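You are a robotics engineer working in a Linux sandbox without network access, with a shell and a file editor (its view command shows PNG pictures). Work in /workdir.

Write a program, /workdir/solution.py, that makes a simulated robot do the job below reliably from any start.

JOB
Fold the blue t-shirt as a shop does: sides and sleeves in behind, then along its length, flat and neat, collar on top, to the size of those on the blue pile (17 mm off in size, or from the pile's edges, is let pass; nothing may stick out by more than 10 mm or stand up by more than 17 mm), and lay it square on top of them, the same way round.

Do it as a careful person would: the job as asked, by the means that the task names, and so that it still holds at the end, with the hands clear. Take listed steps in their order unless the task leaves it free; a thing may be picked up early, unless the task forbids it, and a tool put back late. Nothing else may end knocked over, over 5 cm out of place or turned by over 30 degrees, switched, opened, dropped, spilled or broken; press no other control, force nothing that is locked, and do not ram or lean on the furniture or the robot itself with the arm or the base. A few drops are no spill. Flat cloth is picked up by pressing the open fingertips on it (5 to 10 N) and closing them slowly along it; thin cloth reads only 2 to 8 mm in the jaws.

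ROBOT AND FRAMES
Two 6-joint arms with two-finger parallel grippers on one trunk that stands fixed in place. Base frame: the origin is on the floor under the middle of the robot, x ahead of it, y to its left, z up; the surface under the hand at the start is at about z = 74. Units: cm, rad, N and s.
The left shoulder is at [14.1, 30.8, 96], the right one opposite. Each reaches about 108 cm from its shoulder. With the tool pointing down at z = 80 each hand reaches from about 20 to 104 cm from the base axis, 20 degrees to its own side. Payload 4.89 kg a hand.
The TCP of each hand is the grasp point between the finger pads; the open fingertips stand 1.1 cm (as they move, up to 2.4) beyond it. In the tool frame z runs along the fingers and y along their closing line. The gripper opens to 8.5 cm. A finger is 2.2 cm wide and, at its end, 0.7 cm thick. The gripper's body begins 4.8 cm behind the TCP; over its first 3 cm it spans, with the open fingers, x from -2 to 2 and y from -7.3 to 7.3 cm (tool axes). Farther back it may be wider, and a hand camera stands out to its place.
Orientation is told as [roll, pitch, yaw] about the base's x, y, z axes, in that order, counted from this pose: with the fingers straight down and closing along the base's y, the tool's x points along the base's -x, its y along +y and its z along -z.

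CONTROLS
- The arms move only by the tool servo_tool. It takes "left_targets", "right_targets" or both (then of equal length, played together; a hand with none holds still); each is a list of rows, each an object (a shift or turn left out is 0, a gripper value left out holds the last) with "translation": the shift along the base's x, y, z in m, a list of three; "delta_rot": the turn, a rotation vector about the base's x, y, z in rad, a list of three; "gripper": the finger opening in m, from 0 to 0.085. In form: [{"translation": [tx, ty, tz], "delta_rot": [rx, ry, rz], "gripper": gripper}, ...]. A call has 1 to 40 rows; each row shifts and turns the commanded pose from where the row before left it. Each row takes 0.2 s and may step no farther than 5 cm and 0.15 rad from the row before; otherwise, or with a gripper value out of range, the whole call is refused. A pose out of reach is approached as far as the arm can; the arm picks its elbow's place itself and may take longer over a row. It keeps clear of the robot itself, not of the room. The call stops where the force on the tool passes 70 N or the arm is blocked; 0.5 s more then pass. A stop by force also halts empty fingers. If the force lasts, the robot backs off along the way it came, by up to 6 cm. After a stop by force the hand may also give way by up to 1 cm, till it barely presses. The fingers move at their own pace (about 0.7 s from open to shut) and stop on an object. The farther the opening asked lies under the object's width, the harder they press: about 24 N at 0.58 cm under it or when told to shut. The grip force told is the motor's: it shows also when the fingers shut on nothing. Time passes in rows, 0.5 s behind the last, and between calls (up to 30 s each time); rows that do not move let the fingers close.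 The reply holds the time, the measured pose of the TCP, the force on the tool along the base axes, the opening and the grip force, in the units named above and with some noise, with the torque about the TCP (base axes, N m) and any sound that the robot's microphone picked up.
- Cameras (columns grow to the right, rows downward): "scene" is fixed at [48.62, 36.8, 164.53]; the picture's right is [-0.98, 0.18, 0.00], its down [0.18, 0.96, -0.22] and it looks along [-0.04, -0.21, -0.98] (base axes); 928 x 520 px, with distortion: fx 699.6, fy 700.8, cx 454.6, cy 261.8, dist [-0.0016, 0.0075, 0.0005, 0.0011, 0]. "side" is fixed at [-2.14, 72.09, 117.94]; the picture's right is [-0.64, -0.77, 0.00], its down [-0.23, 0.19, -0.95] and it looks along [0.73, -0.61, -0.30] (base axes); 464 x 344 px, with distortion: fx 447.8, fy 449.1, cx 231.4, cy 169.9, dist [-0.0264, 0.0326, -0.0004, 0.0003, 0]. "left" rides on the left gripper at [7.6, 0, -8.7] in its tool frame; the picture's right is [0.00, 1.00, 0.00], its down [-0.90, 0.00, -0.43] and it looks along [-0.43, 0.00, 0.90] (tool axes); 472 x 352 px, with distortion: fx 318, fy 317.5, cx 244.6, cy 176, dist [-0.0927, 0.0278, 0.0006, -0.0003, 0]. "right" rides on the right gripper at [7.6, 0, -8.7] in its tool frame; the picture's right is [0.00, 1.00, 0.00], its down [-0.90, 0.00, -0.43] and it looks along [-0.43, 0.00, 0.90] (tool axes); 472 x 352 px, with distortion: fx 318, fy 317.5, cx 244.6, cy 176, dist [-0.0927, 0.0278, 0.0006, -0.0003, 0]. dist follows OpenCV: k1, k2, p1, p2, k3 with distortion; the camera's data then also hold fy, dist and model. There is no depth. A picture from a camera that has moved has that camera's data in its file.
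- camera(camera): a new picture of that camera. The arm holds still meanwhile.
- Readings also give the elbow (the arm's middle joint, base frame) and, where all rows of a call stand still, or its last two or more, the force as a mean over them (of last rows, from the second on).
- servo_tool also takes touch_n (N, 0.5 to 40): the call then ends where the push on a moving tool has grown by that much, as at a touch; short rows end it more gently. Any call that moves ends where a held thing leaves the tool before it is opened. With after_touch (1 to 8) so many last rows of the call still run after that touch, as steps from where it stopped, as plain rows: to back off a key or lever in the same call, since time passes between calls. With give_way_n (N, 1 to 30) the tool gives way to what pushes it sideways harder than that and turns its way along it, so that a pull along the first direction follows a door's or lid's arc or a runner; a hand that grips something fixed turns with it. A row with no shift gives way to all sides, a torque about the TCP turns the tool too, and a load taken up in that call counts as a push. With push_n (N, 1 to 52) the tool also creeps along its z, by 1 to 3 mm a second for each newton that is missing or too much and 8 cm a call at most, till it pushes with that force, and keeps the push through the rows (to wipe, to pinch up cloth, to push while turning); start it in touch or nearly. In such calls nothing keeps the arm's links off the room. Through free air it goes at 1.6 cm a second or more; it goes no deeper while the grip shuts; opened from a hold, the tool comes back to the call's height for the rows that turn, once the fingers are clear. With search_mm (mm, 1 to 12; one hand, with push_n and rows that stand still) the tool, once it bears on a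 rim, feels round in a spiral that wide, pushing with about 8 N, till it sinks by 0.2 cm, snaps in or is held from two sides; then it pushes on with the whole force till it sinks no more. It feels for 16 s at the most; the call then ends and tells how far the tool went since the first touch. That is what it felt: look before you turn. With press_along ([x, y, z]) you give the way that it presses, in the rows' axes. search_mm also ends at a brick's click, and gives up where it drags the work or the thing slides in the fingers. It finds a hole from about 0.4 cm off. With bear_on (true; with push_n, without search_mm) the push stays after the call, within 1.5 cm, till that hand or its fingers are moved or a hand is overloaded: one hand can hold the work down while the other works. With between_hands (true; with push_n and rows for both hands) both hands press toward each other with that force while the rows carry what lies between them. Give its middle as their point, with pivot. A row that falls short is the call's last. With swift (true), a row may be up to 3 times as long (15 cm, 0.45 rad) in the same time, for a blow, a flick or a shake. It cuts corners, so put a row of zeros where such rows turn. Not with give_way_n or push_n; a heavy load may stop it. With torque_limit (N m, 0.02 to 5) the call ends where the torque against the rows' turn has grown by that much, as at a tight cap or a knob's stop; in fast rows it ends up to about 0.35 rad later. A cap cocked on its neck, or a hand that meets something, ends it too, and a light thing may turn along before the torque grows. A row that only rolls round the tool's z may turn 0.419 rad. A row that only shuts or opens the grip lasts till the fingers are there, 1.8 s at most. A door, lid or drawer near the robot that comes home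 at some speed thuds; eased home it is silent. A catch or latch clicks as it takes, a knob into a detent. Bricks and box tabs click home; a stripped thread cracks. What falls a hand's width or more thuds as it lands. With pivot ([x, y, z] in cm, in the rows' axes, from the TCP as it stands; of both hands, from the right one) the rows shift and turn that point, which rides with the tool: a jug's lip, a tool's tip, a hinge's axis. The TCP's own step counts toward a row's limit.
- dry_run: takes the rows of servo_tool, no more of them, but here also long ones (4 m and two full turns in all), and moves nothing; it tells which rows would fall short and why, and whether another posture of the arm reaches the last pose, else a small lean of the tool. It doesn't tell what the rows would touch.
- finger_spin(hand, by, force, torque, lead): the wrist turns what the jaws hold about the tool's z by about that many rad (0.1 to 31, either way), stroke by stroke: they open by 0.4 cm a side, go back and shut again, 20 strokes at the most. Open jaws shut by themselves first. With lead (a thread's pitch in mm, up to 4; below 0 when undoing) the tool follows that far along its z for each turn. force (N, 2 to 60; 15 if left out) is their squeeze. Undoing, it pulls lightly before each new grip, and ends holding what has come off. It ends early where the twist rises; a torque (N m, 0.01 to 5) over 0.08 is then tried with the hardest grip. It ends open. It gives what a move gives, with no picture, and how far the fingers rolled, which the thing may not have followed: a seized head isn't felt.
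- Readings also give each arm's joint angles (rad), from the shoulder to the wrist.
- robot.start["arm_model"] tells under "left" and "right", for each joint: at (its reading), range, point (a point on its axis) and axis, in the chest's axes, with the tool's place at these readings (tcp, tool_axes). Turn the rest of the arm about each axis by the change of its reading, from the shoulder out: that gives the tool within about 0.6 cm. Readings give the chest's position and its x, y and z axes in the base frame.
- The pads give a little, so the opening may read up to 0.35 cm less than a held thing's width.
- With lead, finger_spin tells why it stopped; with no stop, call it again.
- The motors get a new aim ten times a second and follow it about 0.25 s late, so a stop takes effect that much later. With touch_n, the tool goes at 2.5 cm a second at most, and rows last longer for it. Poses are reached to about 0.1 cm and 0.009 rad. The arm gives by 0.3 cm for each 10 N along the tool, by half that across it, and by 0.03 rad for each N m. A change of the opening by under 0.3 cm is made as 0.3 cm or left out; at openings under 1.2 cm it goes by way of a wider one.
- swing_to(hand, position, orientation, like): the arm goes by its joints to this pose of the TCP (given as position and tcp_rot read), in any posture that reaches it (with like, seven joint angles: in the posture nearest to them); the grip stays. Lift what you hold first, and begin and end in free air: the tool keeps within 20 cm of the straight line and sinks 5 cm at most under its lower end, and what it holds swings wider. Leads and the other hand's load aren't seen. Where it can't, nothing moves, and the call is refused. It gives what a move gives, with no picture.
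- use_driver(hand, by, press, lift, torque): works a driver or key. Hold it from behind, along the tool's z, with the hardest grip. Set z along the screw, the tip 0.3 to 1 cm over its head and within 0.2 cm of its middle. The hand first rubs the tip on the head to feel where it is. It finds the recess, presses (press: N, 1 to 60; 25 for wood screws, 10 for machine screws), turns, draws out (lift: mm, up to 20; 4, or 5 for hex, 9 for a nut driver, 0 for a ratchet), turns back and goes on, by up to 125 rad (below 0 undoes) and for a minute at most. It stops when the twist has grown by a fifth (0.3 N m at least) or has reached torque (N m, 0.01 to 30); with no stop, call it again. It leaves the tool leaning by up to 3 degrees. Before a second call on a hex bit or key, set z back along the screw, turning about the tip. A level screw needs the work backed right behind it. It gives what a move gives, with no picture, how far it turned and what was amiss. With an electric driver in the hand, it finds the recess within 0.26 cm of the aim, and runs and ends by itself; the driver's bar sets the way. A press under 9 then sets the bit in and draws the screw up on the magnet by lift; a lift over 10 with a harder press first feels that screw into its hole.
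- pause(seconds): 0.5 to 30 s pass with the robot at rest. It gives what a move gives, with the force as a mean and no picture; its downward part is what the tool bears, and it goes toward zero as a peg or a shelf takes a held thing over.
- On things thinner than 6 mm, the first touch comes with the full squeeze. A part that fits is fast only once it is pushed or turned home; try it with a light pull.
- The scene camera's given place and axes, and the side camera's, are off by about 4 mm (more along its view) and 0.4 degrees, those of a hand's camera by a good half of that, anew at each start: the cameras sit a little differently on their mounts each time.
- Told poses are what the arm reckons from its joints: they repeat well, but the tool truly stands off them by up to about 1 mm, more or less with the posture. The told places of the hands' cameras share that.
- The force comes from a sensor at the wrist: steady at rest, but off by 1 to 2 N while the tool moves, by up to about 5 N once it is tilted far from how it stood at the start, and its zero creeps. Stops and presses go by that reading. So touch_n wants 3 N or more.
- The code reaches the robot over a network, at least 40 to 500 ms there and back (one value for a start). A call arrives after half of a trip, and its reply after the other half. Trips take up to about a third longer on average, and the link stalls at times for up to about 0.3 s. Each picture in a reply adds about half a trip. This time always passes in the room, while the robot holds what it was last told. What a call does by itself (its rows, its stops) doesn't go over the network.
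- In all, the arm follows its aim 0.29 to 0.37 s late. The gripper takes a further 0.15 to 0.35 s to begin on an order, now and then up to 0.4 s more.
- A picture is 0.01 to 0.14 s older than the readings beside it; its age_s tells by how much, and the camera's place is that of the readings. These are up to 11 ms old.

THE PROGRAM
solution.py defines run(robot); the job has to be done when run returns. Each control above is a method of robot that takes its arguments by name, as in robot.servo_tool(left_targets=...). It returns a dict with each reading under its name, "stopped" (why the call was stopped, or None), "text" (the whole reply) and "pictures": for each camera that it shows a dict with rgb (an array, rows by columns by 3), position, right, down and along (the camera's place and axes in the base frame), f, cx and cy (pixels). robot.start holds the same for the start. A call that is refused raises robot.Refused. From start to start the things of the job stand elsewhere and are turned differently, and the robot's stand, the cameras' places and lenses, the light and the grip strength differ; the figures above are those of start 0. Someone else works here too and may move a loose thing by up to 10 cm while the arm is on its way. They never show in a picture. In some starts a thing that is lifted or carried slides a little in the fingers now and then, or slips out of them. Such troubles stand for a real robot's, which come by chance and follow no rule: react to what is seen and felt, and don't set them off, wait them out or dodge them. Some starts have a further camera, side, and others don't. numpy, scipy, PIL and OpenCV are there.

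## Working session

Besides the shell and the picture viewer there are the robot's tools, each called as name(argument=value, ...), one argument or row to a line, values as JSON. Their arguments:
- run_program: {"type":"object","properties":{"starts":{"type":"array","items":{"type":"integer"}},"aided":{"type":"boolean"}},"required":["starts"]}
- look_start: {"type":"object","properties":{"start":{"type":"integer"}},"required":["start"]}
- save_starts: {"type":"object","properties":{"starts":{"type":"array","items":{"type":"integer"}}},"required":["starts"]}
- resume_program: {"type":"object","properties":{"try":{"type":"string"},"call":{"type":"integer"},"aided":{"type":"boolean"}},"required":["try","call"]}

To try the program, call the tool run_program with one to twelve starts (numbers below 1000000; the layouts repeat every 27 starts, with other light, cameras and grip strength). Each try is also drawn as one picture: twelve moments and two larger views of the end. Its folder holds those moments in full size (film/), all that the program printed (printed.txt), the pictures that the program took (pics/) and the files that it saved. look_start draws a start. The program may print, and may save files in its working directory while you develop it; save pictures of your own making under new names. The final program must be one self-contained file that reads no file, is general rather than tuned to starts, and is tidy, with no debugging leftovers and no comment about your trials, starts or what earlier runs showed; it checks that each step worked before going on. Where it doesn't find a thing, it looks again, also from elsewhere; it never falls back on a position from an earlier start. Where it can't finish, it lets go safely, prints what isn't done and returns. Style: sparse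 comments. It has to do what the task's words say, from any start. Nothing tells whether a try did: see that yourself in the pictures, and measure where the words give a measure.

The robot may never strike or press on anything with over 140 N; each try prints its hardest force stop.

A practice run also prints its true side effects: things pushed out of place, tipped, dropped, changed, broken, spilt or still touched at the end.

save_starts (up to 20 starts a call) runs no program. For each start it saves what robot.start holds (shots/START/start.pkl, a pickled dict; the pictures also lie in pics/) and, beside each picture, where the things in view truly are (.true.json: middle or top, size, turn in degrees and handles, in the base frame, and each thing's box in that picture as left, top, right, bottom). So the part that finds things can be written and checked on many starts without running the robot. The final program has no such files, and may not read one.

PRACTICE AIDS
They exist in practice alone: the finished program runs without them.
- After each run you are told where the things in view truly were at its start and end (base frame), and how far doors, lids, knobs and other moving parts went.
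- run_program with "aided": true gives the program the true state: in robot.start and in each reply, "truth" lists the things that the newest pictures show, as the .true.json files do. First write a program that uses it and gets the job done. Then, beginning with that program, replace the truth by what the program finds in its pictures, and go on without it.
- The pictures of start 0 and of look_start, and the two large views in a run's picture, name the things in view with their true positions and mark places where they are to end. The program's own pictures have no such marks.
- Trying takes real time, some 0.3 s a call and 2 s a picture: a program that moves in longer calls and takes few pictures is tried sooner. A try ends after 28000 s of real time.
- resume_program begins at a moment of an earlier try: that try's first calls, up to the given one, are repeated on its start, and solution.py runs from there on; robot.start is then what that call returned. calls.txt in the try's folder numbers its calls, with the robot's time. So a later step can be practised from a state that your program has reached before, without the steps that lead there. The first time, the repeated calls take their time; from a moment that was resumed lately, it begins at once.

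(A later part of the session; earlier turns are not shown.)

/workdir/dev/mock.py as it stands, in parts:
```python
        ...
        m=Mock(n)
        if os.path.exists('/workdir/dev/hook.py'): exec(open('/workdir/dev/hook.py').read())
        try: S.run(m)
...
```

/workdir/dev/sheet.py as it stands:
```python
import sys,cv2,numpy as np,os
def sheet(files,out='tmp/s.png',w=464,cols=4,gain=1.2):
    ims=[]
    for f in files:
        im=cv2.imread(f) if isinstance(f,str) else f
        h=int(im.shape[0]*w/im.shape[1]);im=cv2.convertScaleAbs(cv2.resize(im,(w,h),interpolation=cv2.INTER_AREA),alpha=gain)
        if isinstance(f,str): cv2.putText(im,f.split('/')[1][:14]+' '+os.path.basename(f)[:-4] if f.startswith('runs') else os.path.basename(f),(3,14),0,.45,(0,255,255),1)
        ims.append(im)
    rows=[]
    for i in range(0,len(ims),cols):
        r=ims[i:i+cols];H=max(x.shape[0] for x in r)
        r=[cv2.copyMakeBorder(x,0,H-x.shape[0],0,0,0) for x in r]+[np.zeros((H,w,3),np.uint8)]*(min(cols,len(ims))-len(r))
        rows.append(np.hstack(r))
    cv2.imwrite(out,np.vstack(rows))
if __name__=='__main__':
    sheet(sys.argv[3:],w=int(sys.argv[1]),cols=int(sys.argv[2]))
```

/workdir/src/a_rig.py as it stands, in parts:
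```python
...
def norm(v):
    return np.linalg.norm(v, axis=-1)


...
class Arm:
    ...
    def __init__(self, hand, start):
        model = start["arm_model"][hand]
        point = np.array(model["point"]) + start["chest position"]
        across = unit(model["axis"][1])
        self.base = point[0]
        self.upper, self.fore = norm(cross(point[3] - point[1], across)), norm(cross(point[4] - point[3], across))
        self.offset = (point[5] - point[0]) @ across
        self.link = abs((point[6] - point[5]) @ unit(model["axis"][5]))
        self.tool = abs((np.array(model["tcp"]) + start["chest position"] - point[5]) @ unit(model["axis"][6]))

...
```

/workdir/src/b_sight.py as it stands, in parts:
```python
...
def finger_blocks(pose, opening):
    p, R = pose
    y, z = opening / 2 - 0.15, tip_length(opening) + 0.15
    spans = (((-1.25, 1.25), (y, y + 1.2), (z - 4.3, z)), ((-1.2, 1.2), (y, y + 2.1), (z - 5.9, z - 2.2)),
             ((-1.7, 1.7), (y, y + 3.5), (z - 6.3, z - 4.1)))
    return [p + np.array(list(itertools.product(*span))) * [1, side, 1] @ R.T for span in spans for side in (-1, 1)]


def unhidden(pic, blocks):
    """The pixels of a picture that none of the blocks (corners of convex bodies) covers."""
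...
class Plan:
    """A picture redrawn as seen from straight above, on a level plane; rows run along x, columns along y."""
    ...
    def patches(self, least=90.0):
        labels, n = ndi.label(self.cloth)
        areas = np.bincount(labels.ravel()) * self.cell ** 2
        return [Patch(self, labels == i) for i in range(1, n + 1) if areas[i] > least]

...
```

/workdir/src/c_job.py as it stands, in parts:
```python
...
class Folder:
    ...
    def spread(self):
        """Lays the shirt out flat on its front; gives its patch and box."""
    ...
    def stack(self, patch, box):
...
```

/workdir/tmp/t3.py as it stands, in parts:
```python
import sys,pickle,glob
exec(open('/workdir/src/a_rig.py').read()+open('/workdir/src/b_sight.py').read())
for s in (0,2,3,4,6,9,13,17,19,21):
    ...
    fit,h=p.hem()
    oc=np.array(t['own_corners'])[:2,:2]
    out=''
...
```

run_program(
  starts=[4,0,3,6,9,13,2,15,1,8,22,23],
  aided=true,
)

```text
start 4: the program ran to its end; ended at 292 s after 100 calls; force stops 0; side effects: none; picture: runs/014_start4/film.png
truly, at the start (base frame, cm): blue t-shirt middle [63.6, 10.2, 76.6], its own corners (two of the hem, then the upper outer ends) [[65.3, 9.6, 74.1], [61.8, 15.3, 74.1], [59.6, 18.8, 74.5], [70.3, 3.0, 74.1]], the middle of its top edge [63.3, 21.7, 74.1], 24% lying open; folded blue t-shirt middle [68.2, 47.5, 79.2], turned -92.0 degrees; folded blue t-shirt middle [68.5, 46.8, 77.1], turned -91.0 degrees; folded blue t-shirt middle [69.1, 47.2, 75.0], turned -93.0 degrees
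truly, at the end (base frame, cm): blue t-shirt middle [63.2, -0.4, 74.4], its own corners (two of the hem, then the upper outer ends) [[45.8, -14.6, 74.3], [45.1, 16.2, 74.2], [76.6, 22.2, 74.3], [74.7, -14.8, 75.8]], the middle of its top edge [83.0, -2.6, 74.2], 90% lying open; folded blue t-shirt middle [68.2, 47.5, 79.2], turned -92.0 degrees; folded blue t-shirt middle [68.5, 46.8, 77.1], turned -91.0 degrees
Not done: the shirt could not be spread
4 (1, 0.8, 8, 0) 2189

start 0: the program ran to its end; ended at 201 s after 86 calls; force stops 0; side effects: none; picture: runs/014_start0/film.png
truly, at the start (base frame, cm): blue t-shirt middle [62.8, 36.5, 76.6], its own corners (two of the hem, then the upper outer ends) [[64.7, 36.4, 74.1], [59.7, 40.8, 74.1], [56.5, 43.6, 74.5], [71.4, 31.5, 74.1]], the middle of its top edge [59.2, 47.4, 74.1], 24% lying open; folded blue t-shirt middle [51.5, 77.9, 79.2], turned -85.0 degrees; folded blue t-shirt middle [52.2, 77.7, 77.1], turned -84.0 degrees; folded blue t-shirt middle [52.7, 78.1, 75.0], turned -86.0 degrees
truly, at the end (base frame, cm): blue t-shirt middle [51.9, 77.9, 81.6], its own corners (two of the hem, then the upper outer ends) [[60.9, 84.8, 81.0], [62.1, 75.4, 81.0], [51.7, 75.9, 82.2], [54.7, 83.6, 81.1]], the middle of its top edge [63.2, 79.4, 80.8], 28% lying open
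0 (1, 0.5, 11, 0) 1455

start 3: the program ran to its end; ended at 222 s after 95 calls; force stops 0; side effects: none; picture: runs/014_start3/film.png
truly, at the start (base frame, cm): blue t-shirt middle [54.9, 31.4, 76.6], its own corners (two of the hem, then the upper outer ends) [[56.8, 31.0, 74.1], [52.6, 36.2, 74.1], [49.9, 39.5, 74.5], [62.5, 25.1, 74.1]], the middle of its top edge [53.3, 42.8, 74.1], 24% lying open; folded blue t-shirt middle [57.2, 65.9, 79.2], turned -116.0 degrees; folded blue t-shirt middle [57.0, 65.5, 77.1], turned -114.0 degrees; folded blue t-shirt middle [57.7, 65.9, 75.0], turned -117.0 degrees
truly, at the end (base frame, cm): blue t-shirt middle [56.6, 65.6, 81.5], its own corners (two of the hem, then the upper outer ends) [[67.6, 63.0, 81.2], [62.7, 56.1, 81.7], [56.6, 66.5, 80.8], [59.1, 73.3, 81.2]], the middle of its top edge [65.7, 59.8, 80.9], 27% lying open; folded blue t-shirt middle [56.5, 66.4, 79.2], turned -116.0 degrees; folded blue t-shirt middle [57.0, 65.5, 77.1], turned -114.0 degrees; folded blue t-shirt middle [57.7, 65.9, 75.0], turned -117.0 degrees
3 (1, 1.1, 6, 0) 1543

start 6: the program ran to its end; ended at 189 s after 86 calls; force stops 0; side effects: none; picture: runs/014_start6/film.png
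truly, at the start (base frame, cm): blue t-shirt middle [62.9, -6.8, 76.6], its own corners (two of the hem, then the upper outer ends) [[64.5, -7.8, 74.1], [62.3, -1.5, 74.1], [60.8, 2.5, 74.5], [68.0, -15.3, 74.1]], the middle of its top edge [65.1, 4.5, 74.1], 24% lying open; folded blue t-shirt middle [59.5, 34.8, 79.2], turned -108.0 degrees; folded blue t-shirt middle [59.5, 33.8, 77.1], turned -107.0 degrees; folded blue t-shirt middle [60.2, 34.4, 75.0], turned -110.0 degrees
truly, at the end (base frame, cm): blue t-shirt middle [58.3, 33.5, 81.2], its own corners (two of the hem, then the upper outer ends) [[68.1, 34.6, 80.7], [65.3, 25.1, 80.5], [60.9, 28.7, 80.7], [61.8, 41.6, 81.5]], the middle of its top edge [69.2, 31.1, 80.4], 28% lying open; folded blue t-shirt middle [59.9, 36.4, 79.2], turned -108.0 degrees; folded blue t-shirt middle [59.5, 33.9, 77.1], turned -107.0 degrees; folded blue t-shirt middle [60.2, 34.4, 75.0], turned -110.0 degrees
6 (1, 0.8, 8, 1) 1367

start 9: the program ran to its end; ended at 200 s after 84 calls; force stops 0; side effects: none; picture: runs/014_start9/film.png
truly, at the start (base frame, cm): blue t-shirt middle [41.5, 42.3, 76.6], its own corners (two of the hem, then the upper outer ends) [[43.2, 41.6, 74.1], [40.0, 47.4, 74.1], [37.9, 51.1, 74.5], [47.9, 34.7, 74.1]], the middle of its top edge [41.8, 53.8, 74.1], 24% lying open; folded blue t-shirt middle [48.0, 84.3, 79.2], turned -94.0 degrees; folded blue t-shirt middle [48.3, 83.4, 77.1], turned -93.0 degrees; folded blue t-shirt middle [48.8, 83.7, 75.0], turned -96.0 degrees
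truly, at the end (base frame, cm): blue t-shirt middle [46.7, 83.2, 81.2], its own corners (two of the hem, then the upper outer ends) [[55.0, 87.1, 81.0], [54.0, 78.1, 81.1], [49.5, 80.8, 80.7], [52.0, 89.1, 81.1]], the middle of its top edge [58.5, 82.6, 80.4], 29% lying open
9 (1, 0.5, 6, 1) 1455

start 13: the program ran to its end; ended at 248 s after 99 calls; force stops 0; side effects: none; picture: runs/014_start13/film.png
truly, at the start (base frame, cm): blue t-shirt middle [77.5, -1.6, 76.6], its own corners (two of the hem, then the upper outer ends) [[79.2, -2.6, 74.1], [76.8, 3.7, 74.1], [75.3, 7.7, 74.5], [82.7, -10.0, 74.1]], the middle of its top edge [79.6, 9.7, 74.1], 24% lying open; folded blue t-shirt middle [71.7, 32.9, 79.2], turned -111.0 degrees; folded blue t-shirt middle [71.6, 32.1, 77.1], turned -110.0 degrees; folded blue t-shirt middle [72.3, 32.7, 75.0], turned -112.0 degrees
truly, at the end (base frame, cm): blue t-shirt middle [71.6, 33.2, 81.7], its own corners (two of the hem, then the upper outer ends) [[83.1, 34.0, 80.7], [80.2, 26.4, 81.5], [67.7, 27.3, 81.3], [74.9, 36.2, 81.5]], the middle of its top edge [82.1, 29.0, 80.7], 27% lying open
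13 (1, 1.1, 11, 0) 1651

start 2: the program ran to its end; ended at 284 s after 105 calls; force stops 0; side effects: none; picture: runs/014_start2/film.png
truly, at the start (base frame, cm): blue t-shirt middle [81.1, -6.3, 76.6], its own corners (two of the hem, then the upper outer ends) [[82.7, -7.3, 74.1], [80.5, -1.0, 74.1], [79.0, 3.0, 74.5], [86.2, -14.7, 74.1]], the middle of its top edge [83.2, 5.0, 74.1], 24% lying open; folded blue t-shirt middle [90.9, 39.9, 79.2], turned -84.0 degrees; folded blue t-shirt middle [91.5, 39.8, 77.1], turned -82.0 degrees; folded blue t-shirt middle [92.0, 40.3, 75.0], turned -85.0 degrees
truly, at the end (base frame, cm): blue t-shirt middle [72.1, 0.9, 74.7], its own corners (two of the hem, then the upper outer ends) [[58.7, -13.7, 75.9], [59.8, 15.5, 76.0], [84.4, 15.8, 75.2], [78.8, -17.2, 74.1]], the middle of its top edge [90.5, 1.1, 74.2], 72% lying open
Not done: the shirt could not be spread
2 (1, 0.8, 6, 1) 2381

start 15: the program ran to its end; ended at 275 s after 112 calls; force stops 0; side effects: none; picture: runs/014_start15/film.png
truly, at the start (base frame, cm): blue t-shirt middle [49.5, -19.5, 76.6], its own corners (two of the hem, then the upper outer ends) [[51.4, -19.5, 74.1], [46.1, -15.4, 74.1], [42.7, -12.8, 74.5], [58.3, -23.9, 74.1]], the middle of its top edge [45.2, -8.8, 74.1], 24% lying open; folded blue t-shirt middle [42.2, 21.7, 79.2], turned -96.0 degrees; folded blue t-shirt middle [42.4, 20.6, 77.1], turned -95.0 degrees; folded blue t-shirt middle [43.0, 21.0, 75.0], turned -97.0 degrees
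truly, at the end (base frame, cm): blue t-shirt middle [76.8, -17.5, 74.7], its own corners (two of the hem, then the upper outer ends) [[88.3, -41.0, 74.7], [68.2, -22.9, 75.4], [86.0, 6.1, 76.2], [58.5, -28.0, 74.3]], the middle of its top edge [67.5, -4.0, 74.2], 62% lying open; folded blue t-shirt middle [42.2, 21.7, 79.2], turned -96.0 degrees; folded blue t-shirt middle [42.4, 20.6, 77.1], turned -95.0 degrees
Not done: the shirt could not be spread
15 (1, 0.8, 8, 0) 1904

start 1: the program ran to its end; ended at 220 s after 92 calls; force stops 0; side effects: none; picture: runs/014_start1/film.png
truly, at the start (base frame, cm): blue t-shirt middle [69.2, 39.2, 76.6], its own corners (two of the hem, then the upper outer ends) [[71.1, 39.4, 74.1], [65.6, 43.2, 74.1], [62.1, 45.5, 74.5], [78.3, 35.4, 74.1]], the middle of its top edge [64.3, 49.7, 74.1], 24% lying open; folded blue t-shirt middle [73.0, 68.3, 79.2], turned -91.0 degrees; folded blue t-shirt middle [73.6, 67.6, 77.1], turned -89.0 degrees; folded blue t-shirt middle [73.9, 68.0, 75.0], turned -92.0 degrees
truly, at the end (base frame, cm): blue t-shirt middle [71.5, 66.0, 81.3], its own corners (two of the hem, then the upper outer ends) [[78.5, 68.7, 80.4], [80.9, 57.5, 79.6], [69.3, 58.4, 79.2], [68.3, 73.7, 82.2]], the middle of its top edge [82.7, 66.4, 80.4], 30% lying open
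1 (1, 0.8, 11, 1) 1564

start 8: the program ran to its end; ended at 196 s after 84 calls; force stops 0; side effects: none; picture: runs/014_start8/film.png
truly, at the start (base frame, cm): blue t-shirt middle [59.6, 47.4, 76.6], its own corners (two of the hem, then the upper outer ends) [[61.5, 47.0, 74.1], [57.3, 52.2, 74.1], [54.7, 55.5, 74.5], [67.1, 41.0, 74.1]], the middle of its top edge [58.1, 58.8, 74.1], 24% lying open; folded blue t-shirt middle [49.3, 78.3, 79.2], turned -90.0 degrees; folded blue t-shirt middle [49.9, 77.7, 77.1], turned -89.0 degrees; folded blue t-shirt middle [50.3, 78.1, 75.0], turned -92.0 degrees
truly, at the end (base frame, cm): blue t-shirt middle [49.2, 77.9, 81.6], its own corners (two of the hem, then the upper outer ends) [[60.7, 81.0, 81.1], [58.6, 71.0, 81.9], [48.2, 72.7, 81.4], [49.8, 84.2, 81.1]], the middle of its top edge [59.5, 77.0, 81.3], 27% lying open
8 (0, 0.8, 6, 0) 1494

start 22: the program ran to its end; ended at 186 s after 84 calls; force stops 0; side effects: none; picture: runs/014_start22/film.png
truly, at the start (base frame, cm): blue t-shirt middle [59.8, 32.3, 76.6], its own corners (two of the hem, then the upper outer ends) [[61.7, 32.0, 74.1], [57.2, 36.9, 74.1], [54.3, 40.0, 74.5], [67.8, 26.4, 74.1]], the middle of its top edge [57.4, 43.5, 74.1], 24% lying open; folded blue t-shirt middle [65.0, 59.9, 79.2], turned -110.0 degrees; folded blue t-shirt middle [65.0, 59.0, 77.1], turned -109.0 degrees; folded blue t-shirt middle [65.7, 59.6, 75.0], turned -112.0 degrees
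truly, at the end (base frame, cm): blue t-shirt middle [64.2, 59.4, 81.7], its own corners (two of the hem, then the upper outer ends) [[74.4, 59.5, 81.1], [72.1, 52.6, 81.4], [59.6, 53.7, 81.9], [69.2, 63.6, 81.2]], the middle of its top edge [73.9, 53.7, 81.6], 27% lying open; folded blue t-shirt middle [64.3, 60.1, 79.2], turned -111.0 degrees; folded blue t-shirt middle [65.0, 59.0, 77.1], turned -109.0 degrees
22 (1, 0.5, 8, 0) 1386

start 23: the program ran to its end; ended at 305 s after 100 calls; force stops 0; side effects: none; picture: runs/014_start23/film.png
truly, at the start (base frame, cm): blue t-shirt middle [66.1, 26.0, 76.6], its own corners (two of the hem, then the upper outer ends) [[67.7, 24.8, 74.1], [66.0, 31.3, 74.1], [64.9, 35.4, 74.5], [70.4, 17.0, 74.1]], the middle of its top edge [69.3, 37.0, 74.1], 24% lying open; folded blue t-shirt middle [63.5, 55.6, 79.2], turned -61.0 degrees; folded blue t-shirt middle [64.1, 54.7, 77.1], turned -60.0 degrees; folded blue t-shirt middle [64.3, 55.5, 75.0], turned -62.0 degrees
truly, at the end (base frame, cm): blue t-shirt middle [62.1, -0.1, 74.5], its own corners (two of the hem, then the upper outer ends) [[46.1, -16.9, 75.1], [45.5, 13.1, 74.8], [71.9, 16.2, 74.1], [70.4, -16.4, 74.1]], the middle of its top edge [81.6, 0.5, 74.2], 83% lying open; folded blue t-shirt middle [63.5, 55.6, 79.2], turned -61.0 degrees; folded blue t-shirt middle [64.1, 54.7, 77.1], turned -60.0 degrees; folded blue t-shirt middle [64.3, 55.5, 75.0], turned -62.0 degrees
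Not done: the shirt could not be spread
23 (0, 1.1, 8, 1) 2268
```

```bash
cd /workdir
for s in 4 0 3 6 9 13 2 15 1 8 22 23; do echo "== $s"; grep -v "^\[....\] #" runs/014_start$s/log.txt | grep -v survey | cut -c8-130 | grep -v "^changed 0.[01]" ; done | head -330
```

```text
== 4
layout 4 (1, 0.8, 8, 0)
pile [67.85, 47.39] 0.21 18.3 22.42 79.32 [0.36, -4.26]
edge, spot 39.2 [42.9, 0.0]
spread 0 331.88 0.0 None
span 28.89
spread 1 1188.32 0.92 None
flat? 29.67 42.08 [0.83, 0.87, 0.92, 0.99, 0.94, 0.8] [18.54, 21.25] 1188.32
span 27.73
spread 2 1373.6 0.97 None
flat? 31.22 41.81 [0.89, 0.92, 0.97, 0.98, 0.96, 0.91] [23.61, 22.96] 1373.6
span 27.67
spread 3 1339.36 0.95 None
flat? 31.66 41.72 [0.89, 0.93, 0.97, 0.98, 0.95, 0.9] [24.45, 18.07] 1339.36
span 28.58
spread 4 1322.36 0.96 None
flat? 31.28 41.27 [0.88, 0.93, 0.97, 0.97, 0.94, 0.9] [24.17, 18.58] 1322.36
span 28.08
spread 5 1332.36 0.95 None
flat? 31.73 41.29 [0.89, 0.93, 0.96, 0.97, 0.94, 0.9] [23.78, 18.81] 1332.36
span 28.14
spread 6 1325.68 0.94 None
flat? 31.92 41.01 [0.88, 0.92, 0.96, 0.96, 0.93, 0.89] [24.15, 18.46] 1325.68
span 29.03
spread 7 1294.84 0.93 None
flat? 32.02 40.61 [0.87, 0.91, 0.94, 0.95, 0.92, 0.88] [20.56, 18.77] 1294.84
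span 29.71
== 0
layout 0 (1, 0.5, 11, 0)
pile [51.11, 77.54] 6.78 18.16 22.39 79.51 [0.35, -4.21]
edge, spot 28.8 [34.0, 0.0]
spread 0 337.76 0.0 None
span 28.98
spread 1 1175.44 0.91 None
flat? 29.15 42.28 [0.82, 0.87, 0.9, 0.99, 0.97, 0.86] [19.19, 21.04] 1175.44
span 29.65
spread 2 1387.16 0.96 None
flat? 30.8 42.71 [0.91, 0.96, 1.01, 1.0, 0.98, 0.92] [23.38, 23.03] 1387.16
beyond 1 [5.79, 13.59]
beyond 1 [0.23, 0.02]
first crease -0.01 9.3
beyond -1 [5.82, 13.6]
beyond -1 [-0.81, -0.82]
strip [56.14, -1.45] 0.44 18.2 43.24
package [42.29, -1.59] -179.33 19.2 22.34 [1.03, -4.35] 0.91
off stage 0 -77.54 -48.47 -3.03
slide left 1.17 [42.29, -1.59] [50.0, 12.43] -3.03
pile [51.08, 77.64] 6.78 18.16 22.41 79.51 [0.35, -4.21]
package [49.05, 12.12] 13.98 19.41 22.18 [0.85, -4.27] 0.92
off stage 0 -64.82 -40.05 -0.13
slide left -0.27 [49.05, 12.12] [81.17, 81.21] -0.13
package [81.2, 80.71] 5.47 19.3 22.28 [0.97, -4.29] 0.91
off stage 0 -0.5 -0.07 0.02
package [52.19, 77.52] 6.35 19.14 23.07 [0.86, -5.05] 0.88
on pile [-0.24, 1.09] -0.43 [-0.31, 0.33]
== 3
layout 3 (1, 1.1, 6, 0)
pile [57.15, 65.85] -24.07 18.37 22.5 79.65 [0.36, -4.21]
edge, spot 24.4 [34.0, 0.0]
spread 0 342.4 0.0 None
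span 28.88
spread 1 1176.84 0.91 None
flat? 29.39 42.56 [0.85, 0.89, 0.92, 1.0, 0.99, 0.85] [17.84, 20.49] 1176.84
span 27.6
spread 2 1365.88 0.96 None
flat? 31.02 42.61 [0.91, 0.95, 0.97, 1.0, 0.96, 0.92] [23.94, 18.69] 1365.88
span 28.55
spread 3 1390.16 0.96 None
flat? 31.41 42.4 [0.91, 0.94, 0.98, 0.99, 0.97, 0.93] [22.46, 23.87] 1390.16
beyond 1 [6.11, 11.64]
beyond 1 [-1.13, 0.41]
first crease 0.02 9.14
beyond -1 [6.55, 15.3]
beyond -1 [0.52, 0.27]
strip [56.15, 0.89] 1.42 19.41 43.38
package [42.96, 0.81] -176.27 19.67 22.08 [0.36, -3.99] 0.91
off stage 0 -65.17 -17.22 2.66
slide left 1.02 [42.96, 0.81] [53.21, 13.09] 2.66
pile [57.17, 65.89] -24.03 18.37 22.49 79.65 [0.35, -4.19]
package [53.09, 12.56] -29.39 19.45 22.25 [0.08, -4.14] 0.91
off stage 0 -50.37 -12.88 0.09
slide left -0.17 [53.09, 12.56] [85.37, 53.32] 0.09
package [85.38, 52.99] -23.95 19.53 22.41 [0.48, -4.16] 0.89
off stage 0 -0.3 0.07 -0.0
package [56.88, 65.11] -27.52 19.34 22.68 [0.38, -4.7] 0.92
on pile [-0.83, 0.05] -3.49 [-0.65, -0.46]
== 6
layout 6 (1, 0.8, 8, 1)
pile [59.45, 34.72] -17.21 18.29 22.32 79.22 [0.34, -4.17]
edge, spot 33.6 [38.6, -6.32]
spread 0 339.0 0.0 None
span 28.55
spread 1 1172.36 0.92 None
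flat? 29.77 43.03 [0.82, 0.87, 0.91, 1.01, 0.97, 0.85] [17.99, 20.24] 1172.36
span 28.03
spread 2 1420.84 0.97 None
flat? 30.72 43.72 [0.92, 0.96, 1.01, 1.03, 0.99, 0.94] [24.11, 23.32] 1420.84
beyond 1 [5.79, 14.5]
beyond 1 [0.07, -0.41]
first crease -0.01 9.17
beyond -1 [6.26, 13.47]
beyond -1 [0.06, -0.12]
strip [60.97, -6.55] 2.35 18.52 43.73
package [48.04, -7.24] -174.84 19.0 21.96 [0.44, -3.84] 0.93
off stage 1 1.52 16.81 2.75
slide left 1.07 [48.04, -7.24] [51.38, 8.4] 2.75
pile [59.45, 34.74] -17.15 18.32 22.33 79.22 [0.36, -4.17]
package [51.68, 7.71] -28.35 18.38 22.23 [0.19, -4.02] 0.93
off stage 1 0.54 1.77 0.2
slide left 0.04 [51.68, 7.71] [51.68, 9.56] 0.2
package [51.53, 9.33] -18.25 18.6 22.11 [0.21, -4.0] 0.92
off stage 1 -0.07 0.15 0.02
package [59.73, 34.11] -14.6 21.23 22.45 [-0.45, -4.23] 0.9
on pile [-0.52, 0.45] 2.55 [-1.37, 0.25]
== 9
layout 9 (1, 0.5, 6, 1)
pile [47.78, 84.21] -2.89 18.24 22.36 79.46 [0.35, -4.19]
edge, spot 18.8 [34.0, 0.0]
spread 0 335.2 0.0 None
span 27.97
spread 1 1208.24 0.93 None
flat? 29.23 41.92 [0.81, 0.86, 0.9, 0.98, 0.94, 0.9] [21.04, 20.38] 1208.24
span 26.81
spread 2 1389.16 0.94 None
flat? 31.25 43.26 [0.91, 0.96, 1.01, 1.02, 0.97, 0.93] [20.3, 23.94] 1389.16
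beyond 1 [5.85, 10.51]
beyond 1 [-0.23, -0.77]
first crease -0.03 9.44
beyond -1 [6.87, 13.65]
beyond -1 [0.43, 0.42]
strip [56.22, 0.78] 2.13 19.32 43.44
package [42.46, 0.56] -176.57 20.05 22.16 [0.32, -3.34] 0.92
off stage 1 -1.1 56.66 3.03
slide left 1.15 [42.46, 0.56] [43.58, 16.52] 3.03
pile [47.74, 84.21] -2.81 18.23 22.26 79.46 [0.37, -4.14]
package [43.66, 16.8] -14.28 19.6 22.73 [-0.12, -3.62] 0.91
off stage 1 -0.77 40.61 0.2
slide left -0.15 [43.66, 16.8] [46.42, 57.33] 0.2
package [46.38, 57.1] -2.11 19.52 22.68 [-0.11, -3.59] 0.92
off stage 1 -0.03 0.28 -0.01
package [47.57, 83.75] -1.92 20.62 22.96 [-0.06, -3.44] 0.91
on pile [-0.47, -0.15] 0.89 [-0.47, 0.0]
== 13
layout 13 (1, 1.1, 11, 0)
pile [71.61, 33.04] -19.41 18.23 22.22 79.62 [0.34, -4.11]
edge, spot 48.8 [51.3, -8.25]
spread 0 338.2 0.0 None
span 27.01
spread 1 1222.96 0.93 None
flat? 29.95 43.12 [0.84, 0.87, 0.92, 1.02, 0.96, 0.87] [20.34, 20.69] 1222.96
span 28.22
spread 2 1395.64 0.95 None
flat? 31.63 42.77 [0.91, 0.95, 0.98, 1.0, 0.97, 0.92] [20.6, 23.23] 1395.64
beyond 1 [6.41, 11.34]
beyond 1 [-0.23, -0.7]
first crease -0.02 9.24
beyond -1 [6.13, 13.25]
beyond -1 [0.26, 0.19]
strip [73.45, -7.98] -1.72 18.72 42.8
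strip [73.25, -7.7] -3.18 18.74 40.99
package [61.32, -8.27] 179.1 20.71 20.44 [-0.67, -3.59] 0.93
off stage 0 -42.38 -25.81 2.82
slide left 1.13 [61.32, -8.27] [74.96, 0.1] 2.82
pile [71.64, 33.05] -19.39 18.26 22.26 79.62 [0.33, -4.15]
package [75.66, -0.69] -26.56 19.61 22.56 [-0.36, -4.6] 0.89
off stage 0 -30.49 -15.91 0.12
slide left 0.42 [75.66, -0.69] [100.79, 22.78] 0.12
package [100.99, 22.55] -20.2 19.63 23.36 [-0.47, -4.94] 0.87
off stage 0 -0.16 -0.13 0.01
package [72.44, 33.61] -12.59 19.53 22.72 [-0.06, -5.91] 0.89
on pile [0.8, 0.58] 6.8 [0.51, -0.34]
== 2
layout 2 (1, 0.8, 6, 1)
pile [91.21, 39.91] 7.46 18.19 22.43 79.55 [0.32, -3.95]
edge, spot 54.0 [56.5, 0.0]
spread 0 331.04 0.0 None
span 27.24
spread 1 1231.68 0.94 None
flat? 30.13 42.73 [0.84, 0.92, 0.98, 1.0, 0.96, 0.85] [18.48, 21.21] 1231.68
span 27.46
spread 2 1351.4 0.93 None
flat? 31.21 42.68 [0.9, 0.94, 0.98, 1.0, 0.97, 0.92] [18.39, 23.03] 1351.4
span 28.64
spread 3 1224.56 0.94 None
flat? 31.42 40.28 [0.86, 0.9, 0.95, 0.95, 0.91, 0.87] [18.0, 17.21] 1224.56
span 29.25
spread 4 1212.56 0.96 None
flat? 31.61 39.15 [0.84, 0.87, 0.92, 0.92, 0.88, 0.84] [18.61, 19.03] 1212.56
span 29.63
spread 5 1161.56 0.92 None
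flat? 31.61 37.6 [0.8, 0.84, 0.89, 0.88, 0.85, 0.81] [18.79, 18.67] 1161.56
span 28.96
spread 6 1186.92 0.95 None
flat? 32.12 36.18 [0.77, 0.81, 0.84, 0.83, 0.83, 0.77] [20.21, 23.45] 1186.92
span 28.94
spread 7 1106.6 0.92 None
flat? 32.01 34.99 [0.75, 0.78, 0.82, 0.81, 0.81, 0.75] [19.98, 18.42] 1106.6
span 28.09
== 15
layout 15 (1, 0.8, 8, 0)
pile [42.07, 21.5] -4.35 18.28 22.34 79.48 [0.35, -4.14]
edge, spot 24.0 [44.15, -17.46]
spread 0 339.36 0.0 None
span 28.64
spread 1 1178.84 0.88 None
span 46.4
spread 2 995.76 0.87 None
span 47.19
spread 3 838.6 0.65 None
span 47.24
spread 4 857.68 0.72 None
span 47.13
spread 5 892.4 0.71 None
span 47.17
spread 6 903.4 0.76 None
span 47.17
spread 7 910.44 0.72 [73.31, -11.66]
span 47.14
== 1
layout 1 (1, 0.8, 11, 1)
pile [72.84, 68.17] 0.9 18.11 22.05 80.11 [0.37, -4.13]
edge, spot 38.8 [42.6, 0.0]
spread 0 340.48 0.0 None
slide left -0.07 [68.6, 39.03] [68.6, 17.03] 0.0
spread 1 358.96 0.0 None
span 27.74
spread 2 1174.88 0.9 None
flat? 30.14 42.78 [0.84, 0.88, 0.91, 1.01, 0.96, 0.84] [18.8, 20.52] 1174.88
span 25.84
spread 3 1407.44 0.96 None
flat? 31.1 42.55 [0.9, 0.95, 1.0, 1.0, 0.97, 0.92] [24.52, 23.28] 1407.44
beyond 1 [5.87, 15.36]
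beyond 1 [-0.24, -0.15]
first crease -0.01 9.18
beyond -1 [6.25, 13.85]
beyond -1 [-0.86, 0.74]
strip [64.23, -1.05] -1.79 18.62 42.75
package [51.1, -0.63] -179.21 20.01 21.82 [-0.44, -4.03] 0.94
off stage 1 -22.83 40.89 -3.14
slide left 1.2 [51.1, -0.63] [58.67, 13.46] -3.14
pile [72.81, 68.19] 0.98 18.01 22.05 80.11 [0.37, -4.11]
package [58.39, 13.86] 9.52 19.48 21.92 [-0.23, -4.1] 0.93
off stage 1 -15.35 26.83 -0.15
slide left -0.1 [58.39, 13.86] [73.28, 40.95] -0.15
package [73.19, 40.85] 1.97 19.42 21.8 [-0.34, -4.09] 0.93
off stage 1 -0.09 0.13 -0.02
package [72.57, 66.74] 1.24 20.91 21.24 [-0.17, -3.36] 0.87
on pile [-1.44, -0.26] 0.26 [-1.29, 0.47]
== 8
layout 8 (0, 0.8, 6, 0)
pile [49.5, 78.24] 1.36 18.21 22.28 79.29 [0.34, -4.23]
edge, spot 29.2 [34.2, 0.0]
spread 0 334.2 0.0 None
span 29.39
spread 1 1205.76 0.93 None
flat? 29.18 42.1 [0.79, 0.85, 0.91, 0.99, 0.96, 0.89] [21.63, 20.24] 1205.76
span 28.51
spread 2 1383.12 0.98 None
flat? 31.42 42.61 [0.89, 0.93, 0.98, 1.0, 0.97, 0.92] [21.31, 22.56] 1383.12
beyond 1 [6.25, 12.05]
beyond 1 [-0.31, -0.31]
first crease 0.0 8.9
beyond -1 [6.31, 13.34]
beyond -1 [0.89, -0.08]
strip [56.72, 0.63] 2.73 18.64 43.27
package [44.01, 0.05] -175.29 19.28 21.59 [0.11, -4.18] 0.91
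off stage 0 -78.03 -37.27 3.08
slide left 1.18 [44.01, 0.05] [51.14, 14.37] 3.08
pile [49.39, 78.23] 1.31 18.21 22.27 79.29 [0.34, -4.16]
package [51.65, 13.64] -7.97 18.8 21.7 [0.3, -4.22] 0.91
off stage 0 -64.62 -29.19 0.16
slide left -0.25 [51.65, 13.64] [79.36, 78.91] 0.16
package [79.28, 78.44] 1.37 19.01 21.39 [0.41, -4.08] 0.91
off stage 0 -0.47 0.06 -0.0
package [49.62, 77.79] -1.45 18.71 22.96 [0.08, -4.47] 0.9
on pile [-0.44, 0.22] -2.75 [-0.56, -0.16]
== 22
layout 22 (1, 0.5, 8, 0)
pile [64.3, 59.77] -18.75 18.32 22.41 79.63 [0.34, -4.19]
edge, spot 28.8 [34.0, 0.0]
spread 0 339.72 0.0 None
span 29.23
spread 1 1173.92 0.92 None
flat? 29.54 42.03 [0.8, 0.84, 0.89, 0.98, 0.95, 0.86] [19.62, 20.39] 1173.92
span 27.24
spread 2 1358.0 0.96 None
flat? 31.2 42.5 [0.9, 0.94, 0.98, 0.99, 0.97, 0.92] [19.58, 22.81] 1358.0
beyond 1 [5.98, 10.33]
beyond 1 [-0.26, -0.91]
first crease -0.02 9.03
beyond -1 [6.17, 12.36]
beyond -1 [-0.23, 0.16]
strip [56.08, 0.48] -0.45 19.2 42.76
package [41.51, 0.62] -178.46 20.41 22.74 [-0.84, -3.75] 0.91
off stage 0 -63.34 -33.65 2.79
slide left 1.08 [41.51, 0.62] [53.84, 10.81] 2.79
pile [64.27, 59.78] -18.62 18.35 22.37 79.63 [0.36, -4.17]
package [52.43, 10.14] -24.54 20.16 22.76 [-0.73, -3.65] 0.91
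off stage 0 -50.82 -26.43 0.1
slide left 0.1 [52.43, 10.14] [93.71, 49.86] 0.1
package [93.92, 49.68] -18.52 20.63 23.1 [-0.58, -3.75] 0.88
off stage 0 -0.1 0.09 -0.0
package [64.18, 59.39] -18.6 19.3 22.38 [-0.38, -4.76] 0.9
on pile [-0.39, 0.04] 0.02 [-0.2, -0.98]
== 23
layout 23 (0, 1.1, 8, 1)
pile [63.43, 55.9] 30.28 18.31 22.31 79.51 [0.33, -4.14]
edge, spot 39.2 [42.9, 0.0]
spread 0 337.52 0.0 None
span 27.67
spread 1 1259.96 0.93 None
flat? 30.75 42.14 [0.8, 0.86, 0.9, 0.99, 0.95, 0.9] [20.85, 21.28] 1259.96
span 30.81
spread 2 1352.72 0.97 None
flat? 31.24 42.14 [0.9, 0.92, 0.95, 0.98, 0.95, 0.91] [20.06, 22.74] 1352.72
span 28.08
spread 3 1355.64 0.96 None
flat? 31.55 41.77 [0.88, 0.92, 0.96, 0.98, 0.95, 0.9] [19.79, 23.11] 1355.64
span 28.57
spread 4 1319.64 0.93 None
flat? 31.81 41.6 [0.87, 0.91, 0.96, 0.98, 0.94, 0.9] [19.83, 19.58] 1319.64
span 28.49
spread 5 1312.08 0.93 None
flat? 31.83 40.85 [0.87, 0.9, 0.96, 0.96, 0.93, 0.88] [20.02, 19.37] 1312.08
span 28.8
spread 6 1294.08 0.94 None
flat? 31.9 40.29 [0.85, 0.89, 0.94, 0.94, 0.92, 0.87] [20.22, 19.39] 1294.08
span 28.55
spread 7 1278.68 0.95 None
flat? 32.0 39.89 [0.83, 0.88, 0.92, 0.94, 0.9, 0.86] [19.8, 20.08] 1278.68
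```

```bash
cd /workdir; cat > src/view.py <<'E'
import sys,glob,pickle,os
sys.path.insert(0,'/workdir/dev')
exec(open('/workdir/src/a_rig.py').read()+open('/workdir/src/b_sight.py').read())
from sheet import sheet
def load(f):
    d=pickle.load(open(f,'rb')); pic=d['pic']; d['f']=f
    d['free']=unhidden(pic,finger_blocks(d['pose'],8.5)) if d['pose'] is not None else np.full(pic['rgb'].shape[:2],255,np.uint8)
    d['tee']=([t for t in d['truth'] or [] if t['name']=='blue t-shirt'] or [None])[0]
    d['pile']=sorted([t for t in d['truth'] or [] if t['name']!='blue t-shirt'],key=lambda t:-t['centre'][2])
    return d
def pics(run,*names,last=None):
    D=[load(f) for f in sorted(glob.glob(f'/workdir/runs/{run}/p[0-9]*.pkl'))]
    return [d for d in D if 'unmoved' not in d['by'] and any(n in d['by'] for n in names) and (last is None or last in d['by'])]
def axis_point(pic,z=74.4):
    return (pic['position']+pic['along']*(z-pic['position'][2])/pic['along'][2])[:2]
def plan_of(d,half=30,z=74.4,cell=0.2,mid=None):
    if mid is None:
        mid=axis_point(d['pic'],z)-[5,0]
        B=Plan(d['pic'],d['free'],mid,z).patches()
        if B: mid=min(B,key=lambda b:norm(b.middle-mid)).middle
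    return Plan(d['pic'],d['free'],mid,z,half=half,cell=cell)
def patch_of(d,z=74.4):
    P=plan_of(d,40,z); return min(P.patches(),key=lambda b:norm(b.middle-P.xy[200,200]))
def px(P,xy):
    i=(np.asarray(xy)[...,:2]-P.origin)/P.cell; n=P.rgb.shape[0]
    return np.round(np.stack([n-1-i[...,1],n-1-i[...,0]],-1)).astype(np.int32)
def label(d): return d['f'].split('/')[-2].replace('start','s')+' '+d['f'].split('/')[-1][1:4]+(' %.1f'%d['tee']['top_z'] if d['tee'] else '')
def draw(d,half=30,z=74.4,marks=True,mid=None,w=300):
    P=plan_of(d,half,z,2*half/w,mid)
    v=np.ascontiguousarray(P.rgb[::-1,::-1,::-1]); v=cv2.convertScaleAbs(v,alpha=190/np.percentile(v,85))
    if d['tee'] and marks:
        for c,col in zip(d['tee']['own_corners']+[d['tee']['neck']],[(0,0,255),(0,255,0),(255,0,255),(0,255,255),(255,255,255)]): cv2.circle(v,tuple(px(P,c).tolist()),2,col,-1)
    cv2.putText(v,label(d),(3,14),0,.5,(0,0,0),2)
    return v
def raw(d):
    v=np.ascontiguousarray(d['pic']['rgb'][...,::-1]); v=cv2.convertScaleAbs(v,alpha=190/np.percentile(v,85)); cv2.putText(v,label(d),(3,14),0,.5,(0,255,255),2); return v
def grid(rows,w,out='/workdir/tmp/s.png'):
    n=max(map(len,rows)); blank=np.zeros_like(rows[0][0])
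    sheet([x for r in rows for x in r+[blank]*(n-len(r))],out=out,w=w,cols=n,gain=1)
E
cat > tmp/t5.py <<'E'
import sys; sys.path.insert(0,'/workdir/src')
from view import *
rows=[[draw(d,30,w=240) for d in pics(f'014_start{s}','spread')][1:9] for s in (4,2,15,23)]
rows.append([draw(pics(f'014_start{s}','spread')[-1],30,w=240) for s in (0,3,6,9,13,1,8,22)])
grid(rows,240)
E
python3 tmp/t5.py
```

```text
Traceback (most recent call last):
  File "/workdir/tmp/t5.py", line 4, in <module>
    rows.append([draw(pics(f'014_start{s}','spread')[-1],30,w=240) for s in (0,3,6,9,13,1,8,22)])
                      ~~~~~~~~~~~~~~~~~~~~~~~~~~~~~~^^^^
IndexError: list index out of range
```

View /workdir/tmp/s.png

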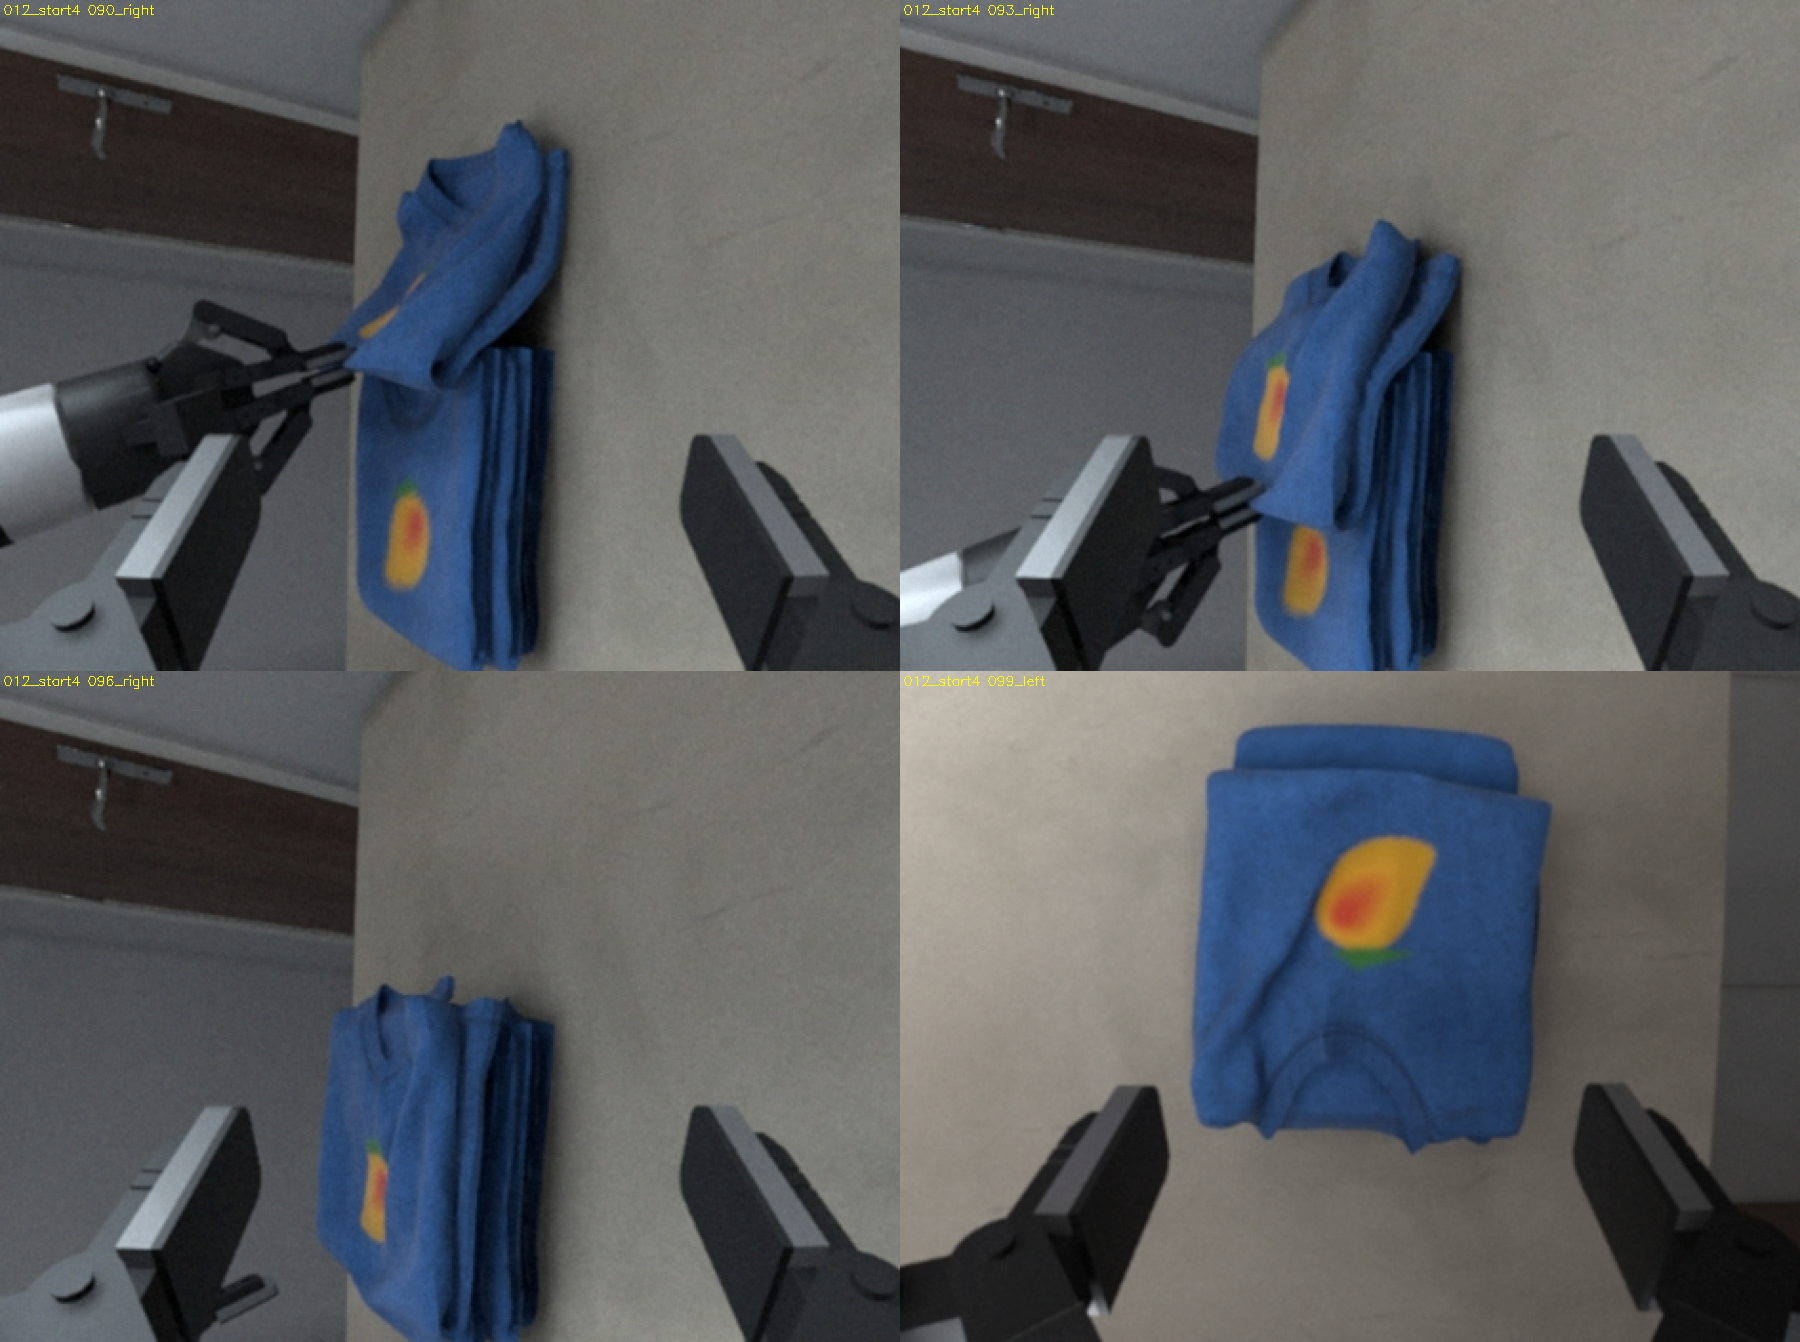

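```bash
cd /workdir; ls runs/014_start0 runs/014_start4 | head -70; python3 -c "
import pickle,glob
for f in sorted(glob.glob('runs/014_start0/p[0-9]*.pkl')): print(f[-8:],pickle.load(open(f,'rb'))['by'])"
```

```text
runs/014_start0:
calls.txt
film
film.png
log.txt
pics
printed.txt
solution.py

runs/014_start4:
calls.txt
film
film.png
log.txt
pics
printed.txt
solution.py
```

```bash
cd /workdir; ls runs/014_start0/pics | tr '\n' ' '; cat runs/014_start0/pics/$(ls runs/014_start0/pics | grep json | sed -n 5p) | cut -c1-900; head -12 runs/014_start0/calls.txt | cut -c1-200; grep pic runs/014_start0/log.txt | cut -c1-100
```

```text
000_left.json 000_left.png 000_right.json 000_right.png 000_scene.json 000_scene.png 000_side.json 000_side.png 002_left.json 002_left.png 003_left.json 003_left.png 004_right.json 004_right.png 005_right.json 005_right.png 008_left.json 008_left.png 010_left.json 010_left.png 012_left.json 012_left.png 015_left.json 015_left.png 018_right.json 018_right.png 031_left.json 031_left.png 033_left.json 033_left.png 047_left.json 047_left.png 049_right.json 049_right.png 058_right.json 058_right.png 060_right.json 060_right.png 063_left.json 063_left.png 071_right.json 071_right.png 073_left.json 073_left.png 081_left.json 081_left.png 089_left.json 089_left.png 092_left.json 092_left.png 099_left.json 099_left.png 101_left.json 101_left.png 109_left.json 109_left.png 111_left.json 111_left.png {"position": [37.98, 49.94, 135.96], "right": [0.0011, 1.0, 0.0011], "down": [0.9926, -0.0012, 0.1217], "along": [0.1217, 0.001, -0.9926], "f": 318.0, "cx": 244.6, "cy": 176.0, "fy": 317.5, "dist": [-0.0927, 0.0278, 0.0006, -0.0003, 0], "model": "radial", "age_s": 0.085}
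1 2.2 s servo_tool
2 2.2 s camera
3 2.3 s camera
4 2.5 s camera
5 2.6 s camera
6 5.2 s servo_tool
7 5.2 s camera
8 6.9 s servo_tool
9 6.9 s camera
10 8.3 s servo_tool
11 8.4 s camera
12 11.9 s servo_tool
[   6] #2 pic left ([62.8, 36.5, 76.6], 81.3)
[   8] #3 pic left ([62.8, 36.5, 76.6], 81.3)
[  10] #4 pic right ([62.8, 36.5, 76.6], 81.3)
[  12] #5 pic right ([62.8, 36.5, 76.6], 81.3)
[  19] #7 pic left ([62.8, 36.5, 76.6], 81.3)
[  23] #9 pic left ([62.8, 36.5, 76.6], 81.3)
[  26] #11 pic left ([62.8, 36.5, 76.6], 81.3)
[  32] #13 pic left ([62.8, 36.5, 76.6], 81.3)
[  39] #15 pic right ([62.8, 36.5, 76.6], 81.3)
[ 334] #24 pic left ([61.6, 1.2, 74.7], 77.5)
[ 340] #26 pic left ([61.6, 1.2, 74.7], 77.5)
[ 599] #35 pic left ([57.5, -2.0, 74.4], 76.9)
[ 605] #37 pic right ([57.5, -2.0, 74.4], 76.9)
[ 692] #43 pic right ([57.3, -4.7, 74.6], 77.5)
[ 696] #45 pic right ([57.3, -4.7, 74.6], 77.5)
[ 703] #47 pic left ([57.3, -4.7, 74.6], 77.5)
[ 801] #53 pic right ([57.3, -1.3, 74.8], 77.5)
[ 808] #55 pic left ([57.3, -1.3, 74.8], 77.5)
[ 983] #61 pic left ([44.2, -1.1, 75.5], 78.8)
[1150] #67 pic left ([48.2, 11.8, 75.4], 78.8)
[1156] #69 pic left ([48.2, 11.8, 75.4], 78.8)
[1307] #75 pic left ([80.4, 80.6, 75.4], 78.6)
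[1313] #77 pic left ([80.4, 80.6, 75.4], 78.6)
[1444] #83 pic left ([51.9, 77.9, 81.6], 84.4)
[1451] #85 pic left ([51.9, 77.9, 81.6], 84.4)
```

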